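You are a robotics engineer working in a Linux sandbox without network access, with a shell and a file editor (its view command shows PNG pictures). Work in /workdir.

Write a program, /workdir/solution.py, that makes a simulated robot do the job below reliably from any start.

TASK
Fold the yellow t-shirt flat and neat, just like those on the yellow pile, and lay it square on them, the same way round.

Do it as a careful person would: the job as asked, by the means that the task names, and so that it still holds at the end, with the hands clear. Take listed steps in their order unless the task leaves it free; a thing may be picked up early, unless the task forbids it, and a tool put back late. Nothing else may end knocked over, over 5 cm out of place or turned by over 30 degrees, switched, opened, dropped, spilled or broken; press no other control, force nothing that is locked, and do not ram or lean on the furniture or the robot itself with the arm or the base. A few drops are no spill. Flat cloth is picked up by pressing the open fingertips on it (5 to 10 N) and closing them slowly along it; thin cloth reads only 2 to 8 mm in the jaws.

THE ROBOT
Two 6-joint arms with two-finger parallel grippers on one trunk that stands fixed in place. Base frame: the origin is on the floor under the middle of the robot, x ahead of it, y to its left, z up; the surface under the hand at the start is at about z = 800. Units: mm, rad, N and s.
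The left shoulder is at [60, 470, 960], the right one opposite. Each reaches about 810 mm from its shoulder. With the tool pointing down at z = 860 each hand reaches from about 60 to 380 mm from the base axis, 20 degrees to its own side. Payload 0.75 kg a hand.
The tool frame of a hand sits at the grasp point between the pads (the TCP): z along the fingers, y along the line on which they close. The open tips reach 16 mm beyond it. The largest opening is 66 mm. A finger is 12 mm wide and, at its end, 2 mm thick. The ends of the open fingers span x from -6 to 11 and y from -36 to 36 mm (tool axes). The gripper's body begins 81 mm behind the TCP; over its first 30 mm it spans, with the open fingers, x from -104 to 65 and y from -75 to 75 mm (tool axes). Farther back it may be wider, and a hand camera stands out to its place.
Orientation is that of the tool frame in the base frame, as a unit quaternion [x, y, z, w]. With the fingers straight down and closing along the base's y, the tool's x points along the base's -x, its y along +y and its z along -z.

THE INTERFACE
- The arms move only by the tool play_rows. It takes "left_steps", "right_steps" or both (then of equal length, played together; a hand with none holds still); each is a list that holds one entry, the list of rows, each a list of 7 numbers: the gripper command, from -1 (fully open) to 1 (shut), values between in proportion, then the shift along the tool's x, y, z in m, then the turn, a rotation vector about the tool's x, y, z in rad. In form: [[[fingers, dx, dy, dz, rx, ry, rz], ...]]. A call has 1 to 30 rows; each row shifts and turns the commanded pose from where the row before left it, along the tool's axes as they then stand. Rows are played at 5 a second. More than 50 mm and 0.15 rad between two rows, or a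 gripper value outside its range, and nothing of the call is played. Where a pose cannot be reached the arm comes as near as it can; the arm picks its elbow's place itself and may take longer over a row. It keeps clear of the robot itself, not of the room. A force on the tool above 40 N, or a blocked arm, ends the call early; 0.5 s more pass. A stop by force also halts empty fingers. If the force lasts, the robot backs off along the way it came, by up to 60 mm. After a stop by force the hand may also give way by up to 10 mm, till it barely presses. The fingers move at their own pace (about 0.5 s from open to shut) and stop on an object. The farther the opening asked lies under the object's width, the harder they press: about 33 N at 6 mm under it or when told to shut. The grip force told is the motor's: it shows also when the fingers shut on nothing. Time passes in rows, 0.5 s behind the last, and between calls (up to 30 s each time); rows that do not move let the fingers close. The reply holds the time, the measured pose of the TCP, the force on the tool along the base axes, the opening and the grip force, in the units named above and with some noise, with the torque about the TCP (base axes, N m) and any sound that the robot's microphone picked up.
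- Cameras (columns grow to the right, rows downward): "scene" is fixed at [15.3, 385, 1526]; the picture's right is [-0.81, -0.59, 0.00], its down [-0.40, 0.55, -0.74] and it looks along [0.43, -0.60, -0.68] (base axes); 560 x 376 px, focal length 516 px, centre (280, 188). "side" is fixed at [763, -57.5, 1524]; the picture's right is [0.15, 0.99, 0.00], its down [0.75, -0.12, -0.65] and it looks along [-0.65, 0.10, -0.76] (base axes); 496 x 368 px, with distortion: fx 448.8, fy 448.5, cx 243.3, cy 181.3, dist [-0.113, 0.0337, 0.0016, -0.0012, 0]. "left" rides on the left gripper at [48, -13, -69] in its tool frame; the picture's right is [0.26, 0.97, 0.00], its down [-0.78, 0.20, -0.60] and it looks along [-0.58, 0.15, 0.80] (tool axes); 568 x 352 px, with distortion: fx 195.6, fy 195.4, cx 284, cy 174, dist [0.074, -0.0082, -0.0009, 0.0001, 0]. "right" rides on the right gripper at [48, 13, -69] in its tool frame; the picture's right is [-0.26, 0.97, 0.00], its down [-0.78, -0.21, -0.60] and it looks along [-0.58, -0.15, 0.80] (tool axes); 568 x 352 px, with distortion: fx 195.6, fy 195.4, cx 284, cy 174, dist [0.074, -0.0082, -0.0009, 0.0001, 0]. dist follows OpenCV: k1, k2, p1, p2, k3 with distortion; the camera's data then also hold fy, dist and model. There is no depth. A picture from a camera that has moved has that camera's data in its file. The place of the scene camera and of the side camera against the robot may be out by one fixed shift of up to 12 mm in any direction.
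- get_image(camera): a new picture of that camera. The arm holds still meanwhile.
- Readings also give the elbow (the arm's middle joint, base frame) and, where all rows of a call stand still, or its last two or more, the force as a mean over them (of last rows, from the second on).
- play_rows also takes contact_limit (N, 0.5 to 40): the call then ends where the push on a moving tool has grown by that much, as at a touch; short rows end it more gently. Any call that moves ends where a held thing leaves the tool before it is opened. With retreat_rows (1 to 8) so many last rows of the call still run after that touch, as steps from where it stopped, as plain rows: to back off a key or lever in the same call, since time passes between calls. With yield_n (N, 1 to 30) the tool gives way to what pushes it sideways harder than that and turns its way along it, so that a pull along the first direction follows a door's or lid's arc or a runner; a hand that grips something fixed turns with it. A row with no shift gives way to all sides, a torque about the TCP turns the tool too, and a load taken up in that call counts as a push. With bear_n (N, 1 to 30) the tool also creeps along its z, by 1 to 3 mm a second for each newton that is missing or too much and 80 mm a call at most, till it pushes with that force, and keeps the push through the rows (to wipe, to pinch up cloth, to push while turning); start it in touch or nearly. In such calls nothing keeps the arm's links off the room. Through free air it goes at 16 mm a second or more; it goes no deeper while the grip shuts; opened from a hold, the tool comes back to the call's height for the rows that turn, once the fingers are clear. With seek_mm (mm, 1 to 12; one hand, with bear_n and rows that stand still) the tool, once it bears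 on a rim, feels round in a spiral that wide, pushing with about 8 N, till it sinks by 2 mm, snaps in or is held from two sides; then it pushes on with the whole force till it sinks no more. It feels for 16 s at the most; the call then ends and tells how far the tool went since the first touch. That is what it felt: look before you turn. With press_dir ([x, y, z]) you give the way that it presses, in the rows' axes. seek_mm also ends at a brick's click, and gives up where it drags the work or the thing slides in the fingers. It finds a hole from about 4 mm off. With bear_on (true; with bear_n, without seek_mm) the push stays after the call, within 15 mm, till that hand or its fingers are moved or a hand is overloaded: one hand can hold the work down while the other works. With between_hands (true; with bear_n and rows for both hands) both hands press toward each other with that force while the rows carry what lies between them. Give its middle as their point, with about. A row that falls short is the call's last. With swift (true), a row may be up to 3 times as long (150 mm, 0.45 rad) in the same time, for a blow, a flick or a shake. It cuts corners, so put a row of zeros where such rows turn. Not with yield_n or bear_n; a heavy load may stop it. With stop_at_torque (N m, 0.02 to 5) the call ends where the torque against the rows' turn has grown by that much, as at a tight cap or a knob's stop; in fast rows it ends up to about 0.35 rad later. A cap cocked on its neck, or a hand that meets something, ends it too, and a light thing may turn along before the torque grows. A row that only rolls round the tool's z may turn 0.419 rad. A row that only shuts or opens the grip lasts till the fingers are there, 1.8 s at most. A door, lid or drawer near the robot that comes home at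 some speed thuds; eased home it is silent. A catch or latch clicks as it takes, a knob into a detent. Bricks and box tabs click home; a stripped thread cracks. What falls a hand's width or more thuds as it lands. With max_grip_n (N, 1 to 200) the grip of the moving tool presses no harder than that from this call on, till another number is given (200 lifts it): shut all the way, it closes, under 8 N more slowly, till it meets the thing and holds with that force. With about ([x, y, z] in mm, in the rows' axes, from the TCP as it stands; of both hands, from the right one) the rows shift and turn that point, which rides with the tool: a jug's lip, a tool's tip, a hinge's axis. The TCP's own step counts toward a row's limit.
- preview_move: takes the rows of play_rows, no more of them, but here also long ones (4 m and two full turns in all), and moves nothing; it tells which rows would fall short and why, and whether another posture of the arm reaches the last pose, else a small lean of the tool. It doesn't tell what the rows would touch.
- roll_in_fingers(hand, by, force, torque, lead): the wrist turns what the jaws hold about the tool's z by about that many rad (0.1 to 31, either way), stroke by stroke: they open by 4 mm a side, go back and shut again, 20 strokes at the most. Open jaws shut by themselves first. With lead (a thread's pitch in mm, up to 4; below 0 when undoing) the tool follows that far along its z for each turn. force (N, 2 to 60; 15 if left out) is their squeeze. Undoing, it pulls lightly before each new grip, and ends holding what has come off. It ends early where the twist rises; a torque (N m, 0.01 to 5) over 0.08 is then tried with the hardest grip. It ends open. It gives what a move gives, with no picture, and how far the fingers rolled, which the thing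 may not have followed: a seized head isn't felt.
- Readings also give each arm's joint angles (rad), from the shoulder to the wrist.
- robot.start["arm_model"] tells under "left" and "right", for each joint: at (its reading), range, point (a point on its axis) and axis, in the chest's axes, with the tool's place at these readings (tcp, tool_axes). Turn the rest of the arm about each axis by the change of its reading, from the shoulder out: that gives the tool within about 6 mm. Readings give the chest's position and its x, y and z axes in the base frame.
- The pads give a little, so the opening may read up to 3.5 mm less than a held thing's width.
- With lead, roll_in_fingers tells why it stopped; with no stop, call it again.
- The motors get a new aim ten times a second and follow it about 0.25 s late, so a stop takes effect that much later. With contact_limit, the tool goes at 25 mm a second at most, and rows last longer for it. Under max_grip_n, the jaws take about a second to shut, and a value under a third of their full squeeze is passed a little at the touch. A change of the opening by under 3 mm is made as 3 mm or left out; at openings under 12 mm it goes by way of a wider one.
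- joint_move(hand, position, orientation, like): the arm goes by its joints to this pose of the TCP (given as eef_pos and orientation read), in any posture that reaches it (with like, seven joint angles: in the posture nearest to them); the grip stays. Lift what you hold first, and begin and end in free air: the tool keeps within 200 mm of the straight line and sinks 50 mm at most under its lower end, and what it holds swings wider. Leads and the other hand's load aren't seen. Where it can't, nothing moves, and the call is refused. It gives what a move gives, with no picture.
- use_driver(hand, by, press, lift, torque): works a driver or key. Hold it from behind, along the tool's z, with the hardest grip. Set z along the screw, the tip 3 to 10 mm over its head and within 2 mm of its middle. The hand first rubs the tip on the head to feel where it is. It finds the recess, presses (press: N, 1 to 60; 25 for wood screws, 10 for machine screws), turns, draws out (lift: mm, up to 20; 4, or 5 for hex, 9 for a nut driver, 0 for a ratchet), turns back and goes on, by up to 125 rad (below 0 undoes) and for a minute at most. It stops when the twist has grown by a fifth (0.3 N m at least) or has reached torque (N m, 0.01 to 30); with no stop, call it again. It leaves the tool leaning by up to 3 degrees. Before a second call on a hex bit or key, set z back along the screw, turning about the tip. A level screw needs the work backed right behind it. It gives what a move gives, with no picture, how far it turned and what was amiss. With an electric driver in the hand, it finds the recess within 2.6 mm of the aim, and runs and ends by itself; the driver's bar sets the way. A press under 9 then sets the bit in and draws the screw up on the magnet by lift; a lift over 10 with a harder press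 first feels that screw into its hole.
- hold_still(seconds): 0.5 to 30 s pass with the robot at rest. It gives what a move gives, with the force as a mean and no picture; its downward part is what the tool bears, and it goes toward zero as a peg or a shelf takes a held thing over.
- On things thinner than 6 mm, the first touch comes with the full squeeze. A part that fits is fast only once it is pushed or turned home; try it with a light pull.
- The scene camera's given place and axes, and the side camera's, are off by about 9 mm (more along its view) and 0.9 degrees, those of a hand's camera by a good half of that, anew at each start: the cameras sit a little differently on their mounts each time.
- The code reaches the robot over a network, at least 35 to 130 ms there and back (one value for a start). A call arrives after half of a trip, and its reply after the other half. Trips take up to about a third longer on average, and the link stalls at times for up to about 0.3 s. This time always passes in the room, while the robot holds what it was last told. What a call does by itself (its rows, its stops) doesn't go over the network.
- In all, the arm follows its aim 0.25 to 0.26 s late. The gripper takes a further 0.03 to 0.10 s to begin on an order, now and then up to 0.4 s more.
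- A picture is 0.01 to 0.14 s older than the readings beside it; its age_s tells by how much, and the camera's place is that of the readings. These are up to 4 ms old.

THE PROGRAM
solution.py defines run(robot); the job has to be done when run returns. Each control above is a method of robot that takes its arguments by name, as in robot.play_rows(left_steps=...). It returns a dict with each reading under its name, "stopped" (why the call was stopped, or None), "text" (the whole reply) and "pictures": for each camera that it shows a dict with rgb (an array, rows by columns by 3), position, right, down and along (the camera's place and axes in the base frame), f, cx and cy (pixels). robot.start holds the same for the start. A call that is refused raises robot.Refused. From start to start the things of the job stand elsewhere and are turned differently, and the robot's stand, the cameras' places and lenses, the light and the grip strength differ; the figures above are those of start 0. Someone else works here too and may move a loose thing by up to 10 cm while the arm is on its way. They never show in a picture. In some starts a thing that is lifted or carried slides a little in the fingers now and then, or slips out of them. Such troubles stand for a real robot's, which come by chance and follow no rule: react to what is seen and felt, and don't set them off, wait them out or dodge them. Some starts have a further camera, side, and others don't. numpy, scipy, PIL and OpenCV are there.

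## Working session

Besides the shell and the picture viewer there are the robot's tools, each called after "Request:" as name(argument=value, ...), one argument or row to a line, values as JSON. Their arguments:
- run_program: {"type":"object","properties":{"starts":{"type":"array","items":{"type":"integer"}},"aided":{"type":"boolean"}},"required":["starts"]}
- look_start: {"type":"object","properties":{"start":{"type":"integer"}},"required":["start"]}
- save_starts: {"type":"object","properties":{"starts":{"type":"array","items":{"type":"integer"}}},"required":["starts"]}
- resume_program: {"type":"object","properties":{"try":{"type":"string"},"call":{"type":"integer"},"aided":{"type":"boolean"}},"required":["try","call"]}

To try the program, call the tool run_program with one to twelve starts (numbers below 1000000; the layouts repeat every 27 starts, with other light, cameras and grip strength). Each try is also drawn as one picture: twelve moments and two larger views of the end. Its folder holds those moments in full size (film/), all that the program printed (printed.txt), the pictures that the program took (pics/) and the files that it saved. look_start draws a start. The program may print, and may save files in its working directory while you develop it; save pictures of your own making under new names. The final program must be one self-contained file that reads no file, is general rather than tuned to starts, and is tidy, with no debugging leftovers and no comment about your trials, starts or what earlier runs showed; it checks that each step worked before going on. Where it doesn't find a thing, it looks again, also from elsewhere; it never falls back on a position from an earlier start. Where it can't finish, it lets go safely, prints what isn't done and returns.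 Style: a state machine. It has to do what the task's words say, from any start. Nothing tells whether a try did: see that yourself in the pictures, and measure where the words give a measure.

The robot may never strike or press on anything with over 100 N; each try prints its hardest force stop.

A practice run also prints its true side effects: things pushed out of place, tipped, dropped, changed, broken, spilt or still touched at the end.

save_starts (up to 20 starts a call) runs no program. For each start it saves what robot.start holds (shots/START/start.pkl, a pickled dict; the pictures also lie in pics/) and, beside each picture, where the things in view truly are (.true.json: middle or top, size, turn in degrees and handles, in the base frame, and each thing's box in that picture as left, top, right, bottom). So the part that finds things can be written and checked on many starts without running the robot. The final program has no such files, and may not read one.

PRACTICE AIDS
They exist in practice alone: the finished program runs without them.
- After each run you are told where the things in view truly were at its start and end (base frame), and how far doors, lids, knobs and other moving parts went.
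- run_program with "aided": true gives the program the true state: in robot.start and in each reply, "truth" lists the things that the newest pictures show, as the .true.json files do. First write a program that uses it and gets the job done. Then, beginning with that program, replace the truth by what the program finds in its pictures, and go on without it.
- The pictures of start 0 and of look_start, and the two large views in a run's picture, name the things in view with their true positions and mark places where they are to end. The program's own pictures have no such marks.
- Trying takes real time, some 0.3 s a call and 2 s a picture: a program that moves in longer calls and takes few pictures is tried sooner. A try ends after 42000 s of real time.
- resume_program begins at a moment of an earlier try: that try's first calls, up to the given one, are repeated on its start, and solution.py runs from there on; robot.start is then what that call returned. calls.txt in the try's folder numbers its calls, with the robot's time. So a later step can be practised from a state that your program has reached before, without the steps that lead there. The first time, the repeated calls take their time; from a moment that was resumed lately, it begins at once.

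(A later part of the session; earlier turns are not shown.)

```bash
cd /workdir; cat src/a_geom.py src/b_view.py src/c_sight.py
```

```text
"""Fold the yellow t-shirt and lay it on the yellow pile.

Lengths are in mm, angles in degrees unless a name says otherwise; all places are in the base frame.
"""
from typing import NamedTuple

import cv2
import numpy as np
from scipy.spatial import cKDTree
from scipy.spatial.transform import Rotation

TABLE = 800.0
HANDS = ('left', 'right')
OTHER = {'left': 'right', 'right': 'left'}
SIDE = {'left': 1.0, 'right': -1.0}
SHOULDER = {'left': np.array([60.0, 470.0, 960.0]), 'right': np.array([60.0, -470.0, 960.0])}
UPPER_ARM, FOREARM, HAND, CRANK = 305.9, 300.0, 200.0, 0.196
JOINT_LOW = np.array([-3.0, -1.81, 0.42, -2.87, -1.8, -2.87])
JOINT_HIGH = np.array([3.0, 1.2, 3.05, 2.87, 2.17, 2.87])
UP = np.array([0.0, 0.0, 1.0])
AHEAD, LEFT = np.array([1.0, 0.0]), np.array([0.0, 1.0])


# ---------------------------------------------------------------- geometry

def unit(v):
    return np.asarray(v, float) / max(np.linalg.norm(v), 1e-9)


def heading(v):
    return float(np.degrees(np.arctan2(v[1], v[0])))


def direction(angle):
    return np.array([np.cos(np.radians(angle)), np.sin(np.radians(angle))])


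def left_of(v):
    return np.array([-v[1], v[0]])


def wrap(angle, period=360.0):
    return (angle + period / 2) % period - period / 2


def turn(vector):
    return Rotation.from_rotvec(np.radians(vector)).as_matrix()


def tool_axes(yaw, lean=0.0, toward=0.0):
    """Fingers down and closing along y, turned by yaw, then leaning their tips toward a heading."""
    x, y = direction(toward)
    return turn([y * lean, -x * lean, 0.0]) @ turn(UP * yaw) @ np.diag([-1.0, 1.0, -1.0])


def joint_angles(hand, place, axes):
    """Waist, shoulder, elbow, roll, pitch and turn (rad) for a tool pose; None if it is too far."""
    wrist = place - HAND * axes[:, 2] - SHOULDER[hand]
    waist, out = np.arctan2(wrist[1], wrist[0]), np.hypot(wrist[0], wrist[1])
    cosine = (wrist @ wrist - UPPER_ARM ** 2 - FOREARM ** 2) / (2 * UPPER_ARM * FOREARM)
    if abs(cosine) > 1:
        return None
    elbow = np.arccos(cosine)
    shoulder = np.arctan2(out, wrist[2]) - np.arctan2(FOREARM * np.sin(elbow), UPPER_ARM + FOREARM * cosine)
    m = Rotation.from_euler('ZY', [waist, shoulder + elbow]).as_matrix().T @ axes
    roll, pitch, spin = np.arctan2(m[1, 2], m[0, 2]), np.arccos(np.clip(m[2, 2], -1, 1)), np.arctan2(m[2, 1], -m[2, 0])
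    if abs(roll) > np.pi / 2 + 0.6:
        roll, pitch, spin = roll - np.sign(roll) * np.pi, -pitch, spin - np.sign(spin) * np.pi
    return np.array([waist, shoulder - CRANK, elbow + CRANK, roll, pitch, spin])


def joint_margin(hand, place, axes):
    q = joint_angles(hand, place, axes)
    return -1.0 if q is None else float(np.minimum(q - JOINT_LOW, JOINT_HIGH - q).min())


def joint_lines(hand, place, axes):
    """The direction of each joint's axis and a point on it."""
    q = joint_angles(hand, place, axes)
    if q is None:
        return np.zeros((6, 3)), np.zeros((6, 3))
    out = np.array([np.cos(q[0]), np.sin(q[0]), 0.0])
    across, base = np.cross(UP, out), SHOULDER[hand]
    elbow = base + UPPER_ARM * (out * np.sin(q[1] + CRANK) + UP * np.cos(q[1] + CRANK))
    fore = out * np.sin(q[1] + q[2]) + UP * np.cos(q[1] + q[2])
    wrist = elbow + FOREARM * fore
    pitch = Rotation.from_rotvec(fore * q[3]).apply(across)
    return np.array([UP, across, across, fore, pitch, axes[:, 2]]), np.array([base, base, elbow, wrist, wrist, wrist])


def displaced(lines, offsets, place):
    """Where joint offsets (degrees) carry a point of the hand, and how they turn the hand."""
    rotation = np.eye(3)
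    for step, point in zip(turn(lines[0] * offsets[:, None])[::-1], lines[1][::-1]):
        place, rotation = point + step @ (place - point), step @ rotation
    return place, rotation


class Grid:
    """A raster on a level plane: rows run from far to near, columns from left to right."""

    def __init__(self, near, far, right, left, step):
        self.origin, self.step = np.array([far, left], float), step
        self.shape = (int((far - near) / step), int((left - right) / step))
        self.places = self.place(np.stack(np.indices(self.shape)[::-1], -1))

    def place(self, pixel):
        return self.origin - np.asarray(pixel, float)[..., ::-1] * self.step

    def pixel(self, place):
        return ((self.origin - np.asarray(place, float)[..., :2]) / self.step)[..., ::-1]

    def read(self, image, place):
        u, v = np.moveaxis(np.rint(self.pixel(place)).astype(int), -1, 0)
        return image[np.clip(v, 0, self.shape[0] - 1), np.clip(u, 0, self.shape[1] - 1)]

    def fill(self, polygon):
        image = np.zeros(self.shape, np.uint8)
        return cv2.fillPoly(image, [np.rint(self.pixel(polygon) * 8).astype(np.int32)], 1, shift=3) > 0


def disc(radius):
    return cv2.getStructuringElement(cv2.MORPH_ELLIPSE, (2 * int(radius) + 1,) * 2)


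def morph(mask, operation, radius):
    return cv2.morphologyEx(mask.astype(np.uint8), operation, disc(radius)) > 0


# ---------------------------------------------------------------- cameras

class View:
    """A picture from a hand's camera, with the pose that the motors told for it."""

    def __init__(self, hand, picture, place, axes):
        self.hand, self.picture, self.tool = hand, picture, axes
        self.lines = joint_lines(hand, place, axes)
        self.told = np.array(picture['position'], float), np.column_stack([picture[k] for k in ('right', 'down', 'along')])
        self.position, self.axes = self.told
        self.rgb = np.asarray(picture['rgb'], np.float32)

    def pose(self, errors):
        """The camera's pose under six joint offsets and the turn and shift of its mount."""
        position, rotation = displaced(self.lines, errors[:6], self.told[0] + self.tool @ errors[9:])
        return position, rotation @ turn(self.tool @ errors[6:9]) @ self.told[1]

    def project(self, points):
        x, y, z = np.moveaxis((points - self.position) @ self.axes, -1, 0)
        x, y = x / np.maximum(z, 1e-3), y / np.maximum(z, 1e-3)
        seen = (z > 1) & (x * x + y * y < 3.2)
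        r2 = np.minimum(x * x + y * y, 4.0)
        k1, k2, p1, p2, k3 = self.picture.get('dist', np.zeros(5))
        k = 1 + r2 * (k1 + r2 * (k2 + r2 * k3))
        x, y = x * k + 2 * p1 * x * y + p2 * (r2 + 2 * x * x), y * k + p1 * (r2 + 2 * y * y) + 2 * p2 * x * y
        u = self.picture['cx'] + self.picture['f'] * x
        v = self.picture['cy'] + self.picture.get('fy', self.picture['f']) * y
        return u, v, seen & (u >= 1) & (u <= self.rgb.shape[1] - 2) & (v >= 1) & (v <= self.rgb.shape[0] - 2)

    def flatten(self, image, grid, height=TABLE):
        """The image as it falls on a level plane, and where it does."""
        u, v, seen = self.project(np.dstack([grid.places, np.full(grid.shape, height)]))
        u, v = (np.where(seen, w, -9).astype(np.float32) for w in (u, v))
        return cv2.remap(image.astype(np.float32), u, v, cv2.INTER_LINEAR), seen

    def rays(self, places, height=TABLE):
        return (np.column_stack([places, np.full(len(places), height)]) - self.position) @ self.axes


def landing(position, axes, rays, height=TABLE):
    rays = rays @ axes.T
    return position[:2] + rays[:, :2] * (height - position[2]) / rays[:, 2:]


class Calibration:
    """The offsets of each arm's joints and camera, found by making pictures of the bench agree."""

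    SPREAD = np.array([1.0, 0.5, 0.5, 2.2, 1.8, 2.5, 0.35, 0.35, 0.35, 3.0, 3.0, 3.0])
    GRID = Grid(250, 830, -800, 480, 2.5)
    PATCH = 13

    def __init__(self):
        self.errors = {hand: np.zeros(12) for hand in HANDS}

    def correct(self, view):
        view.position, view.axes = view.pose(self.errors[view.hand])
        return view

    def true_pose(self, hand, place, axes):
        place, rotation = displaced(joint_lines(hand, place, axes), self.errors[hand][:6], place)
        return place, rotation @ axes

    def motor_pose(self, hand, place, axes):
        place, rotation = displaced(joint_lines(hand, place, axes), -self.errors[hand][:6], place)
        return place, rotation @ axes

    def texture(self, view):
        """The bench's grain and marks seen from above, without cloth and fingers."""
        smooth = cv2.GaussianBlur(view.rgb, (0, 0), 1.5) + 2
        foreign = (smooth[..., 2] < 0.53 * smooth[..., 1]) | (smooth.max(-1) < 70)
        foreign = morph(morph(foreign, cv2.MORPH_OPEN, 3), cv2.MORPH_DILATE, 6)
        tone = np.log(view.rgb[..., 1] + 5) + np.log(view.rgb[..., 2] + 5)
        flat, seen = view.flatten(np.dstack([tone, foreign]), self.GRID)
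        steep = np.linalg.norm(self.GRID.places - view.position[:2], axis=-1) < 1.7 * (view.position[2] - TABLE)
        good = (seen & steep & (flat[..., 1] < 0.01)).astype(np.float32)
        fine, coarse = (cv2.GaussianBlur(flat[..., 0] * good, (0, 0), s) / (cv2.GaussianBlur(good, (0, 0), s) + 1e-6)
                        for s in (1.0, 5.0))
        image = (np.tanh((fine - coarse) / 0.15) * good).astype(np.float32)
        inner = cv2.erode(good, np.ones((self.PATCH + 6,) * 2), borderValue=0).astype(np.uint8)
        marks = cv2.goodFeaturesToTrack(image, 50, 0.01, 11, mask=inner, blockSize=9)
        return image, inner, np.zeros((0, 2), int) if marks is None else marks[:, 0].astype(int)

    def match(self, first, second, reach):
        """Rows of (pixel in the first, pixel in the second, sharpness along both axes)."""
        half, rows = self.PATCH, []
        source, target = np.pad(first[0], half), np.pad(second[0], half + reach)
        for u, v in first[2]:
            if not second[1][v, u]:
                continue
            score = cv2.matchTemplate(target[v:v + 2 * (half + reach) + 1, u:u + 2 * (half + reach) + 1],
                                      source[v:v + 2 * half + 1, u:u + 2 * half + 1], cv2.TM_CCOEFF_NORMED)
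            _, best, _, (i, j) = cv2.minMaxLoc(score)
            if best < 0.6 or min(i, j) == 0 or max(i, j) == 2 * reach:
                continue
            before, after = np.array([score[j, i - 1], score[j - 1, i]]), np.array([score[j, i + 1], score[j + 1, i]])
            bend = 2 * best - before - after + 1e-5
            found = np.array([u + i - reach, v + j - reach]) + (after - before) / (2 * bend)
            rows.append([u, v, *found, *np.sqrt(np.minimum(bend, 0.08) / (1.1 - best))])
        return np.array(rows).reshape(-1, 6)

    def solve(self, views):
        """Fits the offsets; returns how many marks agree afterwards."""
        agreed = 0
        for reach, scales in ((24, (15, 6, 3)), (10, (4, 2)), (4, (1.5,))):
            textures = [self.texture(self.correct(view)) for view in views]
            links = []
            for a, b in np.ndindex(len(views), len(views)):
                rows = self.match(textures[a], textures[b], reach) if a != b else []
                if len(rows):
                    links.append((a, b, views[a].rays(self.GRID.place(rows[:, :2])),
                                  views[b].rays(self.GRID.place(rows[:, 2:4])), rows[:, :3:-1]))
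            if not links:
                return 0
            for scale in scales:
                agreed = self.adjust(views, links, scale)
        for view in views:
            self.correct(view)
        return agreed

    def adjust(self, views, links, scale):
        spread = np.tile(self.SPREAD, 2)

        def gaps(x):
            poses = [view.pose(x.reshape(2, 12)[HANDS.index(view.hand)]) for view in views]
            return np.vstack([(landing(*poses[a], p) - landing(*poses[b], q)) * w for a, b, p, q, w in links])

        x = np.concatenate([self.errors[hand] for hand in HANDS])
        gap = gaps(x)
        slope = np.stack([(gaps(x + 0.01 * step) - gap) / 0.01 for step in np.eye(24)], -1)
        change = np.zeros(24)
        for _ in range(12):
            miss = np.linalg.norm(gap + slope @ change, axis=1)
            weight = 1 / (1 + (miss / scale) ** 2) / (3 * scale)
            change = np.linalg.lstsq(np.vstack([(slope * weight[:, None, None]).reshape(-1, 24), np.diag(1 / spread)]),
                                     np.concatenate([-(gap * weight[:, None]).ravel(), -x / spread]), rcond=None)[0]
        self.errors = dict(zip(HANDS, (x + change).reshape(2, 12)))
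        return int((miss < 1.5).sum())


# ---------------------------------------------------------------- seeing cloth

def yellowness(rgb):
    """A measure of colour that hardly changes with the light; where red is overexposed, it is inferred from green."""
    red, green, blue = np.moveaxis(np.log((rgb + 8) / (296 - rgb)), -1, 0)
    warmth, clipped = red - green, rgb[..., 0] > 246
    usual = np.percentile(np.append(warmth[~clipped & (rgb[..., 0] > 200)], 0.45), 75)
    return green - blue - 1.5 * np.where(clipped, np.maximum(warmth, usual), warmth)


class Sight:
    """What some views show together on a level plane: yellow cloth, the ink of its print and bare ground."""

    def __init__(self, views, grid, height=TABLE + 4):
        self.grid = grid
        total, share, inked = np.zeros((3, *grid.shape), np.float32)
        self.bare = np.zeros(grid.shape, bool)
        for view in views:
            yellow, ink, weight = self.classify(view, grid, height)
            total += weight
            share += weight * yellow
            inked += weight * ink
            self.bare |= (yellow < 0.15) & (weight > 0.1 * weight.max())
        self.seen = total > 0
        self.yellow = self.seen & (share > 0.5 * total) & ~self.bare
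        self.ink = inked / (total + 1e-12)

    @staticmethod
    def classify(view, grid, height):
        """How yellow (0 to 1) each cell looks, how much darker than a fold's warm shade, and how sharply the view sees it."""
        smooth = cv2.GaussianBlur(view.rgb, (0, 0), 0.6)
        tone = np.log(smooth + 8)
        light = cv2.GaussianBlur(view.rgb.max(-1), (0, 0), 1.0)
        dark = light < 0.45 * np.percentile(light, 85)
        fingers = morph(morph(dark, cv2.MORPH_OPEN, 3), cv2.MORPH_DILATE, 4)
        flat, seen = view.flatten(np.dstack([yellowness(smooth), tone @ (-1.0, 0.4, 0.27), fingers, smooth[..., 2]]), grid, height)
        seen &= flat[..., 2] < 0.01
        drop = view.position[2] - height
        distance = np.hypot(np.linalg.norm(grid.places - view.position[:2], axis=-1), drop)
        seen &= distance < 2.3 * drop
        index = flat[..., 0]
        matt = index[seen & (flat[..., 3] < 222)]
        if len(matt) < 500:
            return np.zeros((3, *grid.shape), np.float32)
        wood = np.percentile(matt, 20, method='nearest')
        for _ in range(3):
            wood = np.percentile(matt[np.abs(matt - wood - 0.04) < 0.18], 50, method='nearest')
        coloured = seen & (index > wood + 0.3)
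        if coloured.sum() < 200:
            return np.zeros(grid.shape), np.zeros(grid.shape), seen * (drop / distance ** 2) ** 2
        cloth = max(np.percentile(index[coloured], 30), wood + 0.52)
        yellow = np.clip((index - wood) / (cloth - wood), 0, 1)
        return yellow, flat[..., 1] - np.median(flat[..., 1][coloured]), seen * (drop / distance ** 2) ** 2

    def patches(self, least=4000.0, outside=None):
        """The patches of cloth larger than an area, the largest first; a rectangle may be left out."""
        mask = self.yellow if outside is None else self.yellow & (outside.beyond(self.grid.places) > 0)
        mask = morph(morph(mask, cv2.MORPH_CLOSE, 2), cv2.MORPH_OPEN, 2)
        outlines, _ = cv2.findContours(mask.astype(np.uint8), cv2.RETR_EXTERNAL, cv2.CHAIN_APPROX_NONE)
        found = [Patch(self, self.grid.place(o[:, 0])) for o in outlines if cv2.contourArea(o) * self.grid.step ** 2 > least]
        return sorted(found, key=lambda patch: -patch.area)


class Box(NamedTuple):
    centre: np.ndarray
    along: np.ndarray
    length: float
    width: float

    def point(self, along=0.0, across=0.0):
        return self.centre + self.along * along + left_of(self.along) * across

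    def local(self, places):
        return (places - self.centre) @ np.array([self.along, left_of(self.along)]).T

    def beyond(self, places):
        """How far places lie outside the rectangle."""
        return (np.abs(self.local(places)) - (self.length / 2, self.width / 2)).max(-1)


class Patch:
    """The outline of a piece of cloth."""

    def __init__(self, sight, outline):
        self.sight, self.grid, self.outline = sight, sight.grid, outline
        self.mask = self.grid.fill(outline)
        self.points = self.grid.places[self.mask]
        self.area = len(self.points) * self.grid.step ** 2
        self.centre = self.points.mean(0)
        rim = morph(self.mask, cv2.MORPH_DILATE, 2) & ~self.mask
        self.hidden = max(float((~sight.seen[part]).mean()) for part in (rim, self.mask))

    def tip(self, way, near=None, within=np.inf):
        """The point of the outline that lies farthest along a direction."""
        ring = resampled(self.outline, 2.0)
        if near is not None:
            gap = np.linalg.norm(ring - near, axis=1)
            ring = ring[gap <= max(within, gap.min())]
        reach = ring @ way
        close = (reach > reach.max() - 3) & (np.linalg.norm(ring - ring[np.argmax(reach)], axis=1) < 20)
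        return ring[close].mean(0)

    def pointing(self, tip, radius=70.0):
        """The direction in which a tip of the outline points."""
        return unit(tip - self.points[np.linalg.norm(self.points - tip, axis=1) < radius].mean(0))

    def profile(self, way, place, offsets):
        """How far the cloth reaches from a place along a direction, on lines so far to the left of it."""
        ahead, aside = np.array([way, left_of(way)]) @ (self.outline - place).T
        return np.array([ahead[np.abs(aside - offset) < 2.5].max(initial=0.0) for offset in offsets])

    def end(self, way, place):
        """Where the cloth ends along a direction, on the line through a place."""
        return place + way * self.profile(way, place, (-4.0, 0.0, 4.0)).max()

    def print_near(self, place, within):
        """The darkest spot of ink near a place, and how much it stands out from the cloth round it."""
        inner = (morph(self.mask, cv2.MORPH_ERODE, 4) & self.sight.seen).astype(np.float32)
        ink = np.clip(self.sight.ink, -0.1, 0.2) * inner
        spot, wide = (cv2.GaussianBlur(ink, (0, 0), s / self.grid.step) / (cv2.GaussianBlur(inner, (0, 0), s / self.grid.step) + 0.1)
                      for s in (11.0, 40.0))
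        near = np.linalg.norm(self.grid.places - place, axis=-1) < within
        _, strength, _, pixel = cv2.minMaxLoc((spot - wide) * near)
        return self.grid.place(pixel), strength

    def box(self, way):
        """The smallest rectangle round the patch, its first axis being the one nearest to a direction."""
        angle = cv2.minAreaRect(self.outline.astype(np.float32))[2]
        along = direction(heading(way) + wrap(angle - heading(way), 90))
        axes = np.array([along, left_of(along)])
        low, high = (self.outline @ axes.T).min(0), (self.outline @ axes.T).max(0)
        return Box((low + high) / 2 @ axes, along, *(high - low))

    def flaps(self):
        """(end, outward direction, score) of the parts that stick out; those between two notches come first."""
        ring = resampled(self.outline, 3.0)
        hull = cv2.convexHull(ring.astype(np.float32))
        depth = np.array([cv2.pointPolygonTest(hull, point, True) for point in ring.tolist()])
        around = np.arange(1, 34)
        found = []
        for i in np.flatnonzero(depth < 2.0):
            before, after = (i - around) % len(ring), (i + around) % len(ring)
            notches = np.array([before[np.argmax(depth[before] + around * 0.05)], after[np.argmax(depth[after] + around * 0.05)]])
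            root, chord = ring[notches].mean(0), np.diff(ring[notches], axis=0)[0]
            way = unit([chord[1], -chord[0]])
            way *= np.sign(way @ (ring[i] - root) + 1e-9)
            part = ring[np.concatenate([before, after])]
            middle = part[np.argmin(np.abs((part - root) @ unit(chord)) + 1e3 * ((part - root) @ way < 0))]
            length = (middle - root) @ way
            found.append((middle, way, 3 * depth[notches].min() + 40 * length / (np.linalg.norm(chord) + 20)))
        flaps = []
        for flap in sorted(found, key=lambda flap: -flap[2]):
            if all(np.linalg.norm(flap[0] - other[0]) > 60 for other in flaps):
                flaps.append(flap)
        return flaps


def resampled(outline, step):
    """A closed outline, smoothed a little, with evenly spaced points."""
    ring = sum(np.roll(outline, shift, 0) for shift in range(-2, 3)) / 5
    ring = np.vstack([ring, ring[:1]])
    run = np.concatenate([[0.0], np.cumsum(np.linalg.norm(np.diff(ring, axis=0), axis=1))])
    return np.column_stack([np.interp(np.arange(0, run[-1], step), run, column) for column in ring.T])


# One side of a flat t-shirt: along the seam from the hem, and outward from the seam.
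BODY_WIDTH, BODY_LENGTH = 348.0, 482.0
PRINT = np.array([315.0, -BODY_WIDTH / 2])
ARMPIT, CUFF_LOW, CUFF_TOP = np.array([(288.0, 0.0), (287.0, 36.0), (374.0, 86.0)])
SHOULDER_END, COLLAR_END = np.array([(432.0, 0.0), (461.0, -78.0)])
SHOULDER_SLANT = heading(COLLAR_END - CUFF_TOP)
SIDE_LINE = np.vstack([np.linspace((60.0, 0.0), ARMPIT, 14), np.linspace(ARMPIT, CUFF_LOW, 5),
                       np.linspace(CUFF_LOW, CUFF_TOP, 9), np.linspace(CUFF_TOP, SHOULDER_END, 9)])
SLEEVE_LINE = np.vstack([np.linspace(CUFF_LOW, CUFF_TOP, 11), np.linspace(CUFF_TOP, SHOULDER_END, 9), np.linspace(SHOULDER_END, COLLAR_END, 6)])
HEM_LINE = np.vstack([np.linspace((180.0, 0.0), (0.0, 0.0), 10), np.linspace((0.0, 0.0), (0.0, -BODY_WIDTH), 17),
                      np.linspace((0.0, -BODY_WIDTH), (180.0, -BODY_WIDTH), 10)])
# The collar's end of the outline: from the middle of the neck sideways, and outward.
COLLAR_LINE = np.array([(0.0, 0.0), (37.0, 6.0), (56.0, 17.0), (74.0, 2.0), (90.0, -4.0)])


class Side(NamedTuple):
    """A side seam with its sleeve, as found in an outline."""
    origin: np.ndarray
    along: np.ndarray
    out: np.ndarray
    misfit: float

    def place(self, local):
        return self.origin + np.asarray(local) @ np.array([self.along, self.out])

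    def local(self, place):
        return (place - self.origin) @ np.array([self.along, self.out]).T

    @property
    def is_right(self):
        """Whether it is on the right as one looks from the hem to the collar."""
        return left_of(self.out) @ self.along > 0

    def opposite(self):
        return self._replace(origin=self.place((0.0, -BODY_WIDTH)), out=-self.out)


def find_sides(patch, line, anchor, slant=0.0):
    """Where a line of the shirt's pattern lies on the outline, the best fit first.

    The anchor is a point of the line with 180 mm of straight edge behind it, which runs at a slant to the seam.
    """
    ring = resampled(patch.outline, 3.0)
    tree = cKDTree(ring)
    turning = np.sign(cv2.contourArea(ring.astype(np.float32), True))
    guesses = []
    for i in range(0, len(ring), 2):
        for way in (1, -1):
            along = direction(heading(ring[i] - ring[(i - 60 * way) % len(ring)]) + slant * way * turning)
            out = -left_of(along) * way * turning
            side = Side(ring[i] - anchor @ np.array([along, out]), along, out, 0.0)
            guesses.append(side._replace(misfit=np.minimum(tree.query(side.place(line))[0], 30).mean()))
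    fitted = []
    for side in sorted(guesses, key=lambda side: side.misfit)[:16]:
        for _ in range(12):
            points = side.place(line)
            gap, nearest = tree.query(points)
            weight = 1 / (1 + (gap / 8) ** 2)
            mine, theirs = (np.average(p, 0, weight) for p in (points, ring[nearest]))
            m = ((points - mine) * weight[:, None]).T @ (ring[nearest] - theirs)
            spin = turn(UP * heading([m[0, 0] + m[1, 1], m[0, 1] - m[1, 0]]))[:2, :2]
            side = Side(theirs + spin @ (side.origin - mine), spin @ side.along, spin @ side.out, np.sqrt((gap ** 2).mean()))
        fitted.append(side)
    sides = []
    for side in sorted(fitted, key=lambda side: side.misfit):
        if all(np.linalg.norm(side.place(CUFF_TOP) - other.place(CUFF_TOP)) > 60 for other in sides):
            sides.append(side)
    return sides


def find_neck(patch, way, place):
    """The middle of the collar where the cloth ends beyond a place, and how far the outline is from a collar's."""
    sideways = np.arange(-84.0, 85.0, 3.0)
    collar = np.interp(np.abs(sideways), *COLLAR_LINE.T)
    fits = []
    for shift in np.arange(-45.0, 46.0, 3.0):
        rest = patch.profile(way, place, sideways + shift) - collar
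        slope, level = np.polyfit(sideways, rest, 1)
        fits.append((np.std(rest - np.clip(slope, -0.15, 0.15) * sideways), shift, level))
    misfit, shift, level = min(fits)
    return place + way * level + left_of(way) * shift, misfit


# ---------------------------------------------------------------- seeing the bench and the pile's board

BOARD_LENGTH, BOARD_WIDTH, BOARD_TOP = 310.0, 270.0, TABLE + 9


def find_board(views, grid):
    """The rectangle that has the board's grey-blue inside its rim and wood outside, and the share of the rim that shows so."""
    total, votes = np.zeros((2, *grid.shape), np.float32)
    for view in views:
        yellow, _, weight = Sight.classify(view, grid, BOARD_TOP)
        weight = weight * (yellow < 0.3)
        tone = np.log(cv2.GaussianBlur(view.rgb, (0, 0), 0.8) + 8)
        blue = view.flatten(tone[..., 2] - tone[..., 0], grid, BOARD_TOP)[0]
        if (weight > 0).sum() > 500:
            total += weight
            votes += weight * np.clip((blue - np.median(blue[weight > 0])) / 0.2 - 1, -1, 1)
    votes /= total + 1e-12
    stencil = Grid(-220, 222, -220, 222, grid.step)
    middle = stencil.places.mean((0, 1))
    best = (-np.inf,)
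    for angle in np.arange(-45.0, 45.0, 1.5):
        along = direction(angle)
        depth = np.minimum(BOARD_LENGTH / 2 - np.abs((stencil.places - middle) @ along),
                           BOARD_WIDTH / 2 - np.abs((stencil.places - middle) @ left_of(along)))
        rim = (np.clip(depth / 2, -1, 1) * (np.abs(depth) < 12)).astype(np.float32)
        _, score, _, pixel = cv2.minMaxLoc(cv2.filter2D(votes, -1, rim / np.abs(rim).sum(), borderType=cv2.BORDER_CONSTANT))
        best = max(best, (score, angle, pixel))
    return Box(grid.place(best[2]), direction(best[1]), BOARD_LENGTH, BOARD_WIDTH), best[0]


def find_edge(views):
    """The x of the bench's near edge: coming from the middle, the first place where the wood ends."""
    grid = Grid(150, 640, -260, 260, 2.0)
    wood = []
    for view in views:
        light, seen = view.flatten(view.rgb.sum(-1), grid)
        yellow, _, weight = Sight.classify(view, grid, TABLE)
        usable = seen & (yellow < 0.3)
        middle = usable & (weight > 0) & (grid.places[..., 0] > 420)
        if middle.sum() > 500:
            wood.append(np.where(usable, light / np.median(light[middle]), np.nan))
    level = np.ma.median(np.ma.masked_invalid(np.hstack(wood)), axis=1).filled(0)
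    drop = np.maximum(level[:-4] - level[4:], 0) / (level[:-4] + 0.1) * (level[:-4] > 0.7)
    row = int(np.argmax(drop > 0.6 * drop.max()))
    row += int(np.argmax(drop[row:row + 6])) + 2
    return float(grid.places[row, 0, 0])
```

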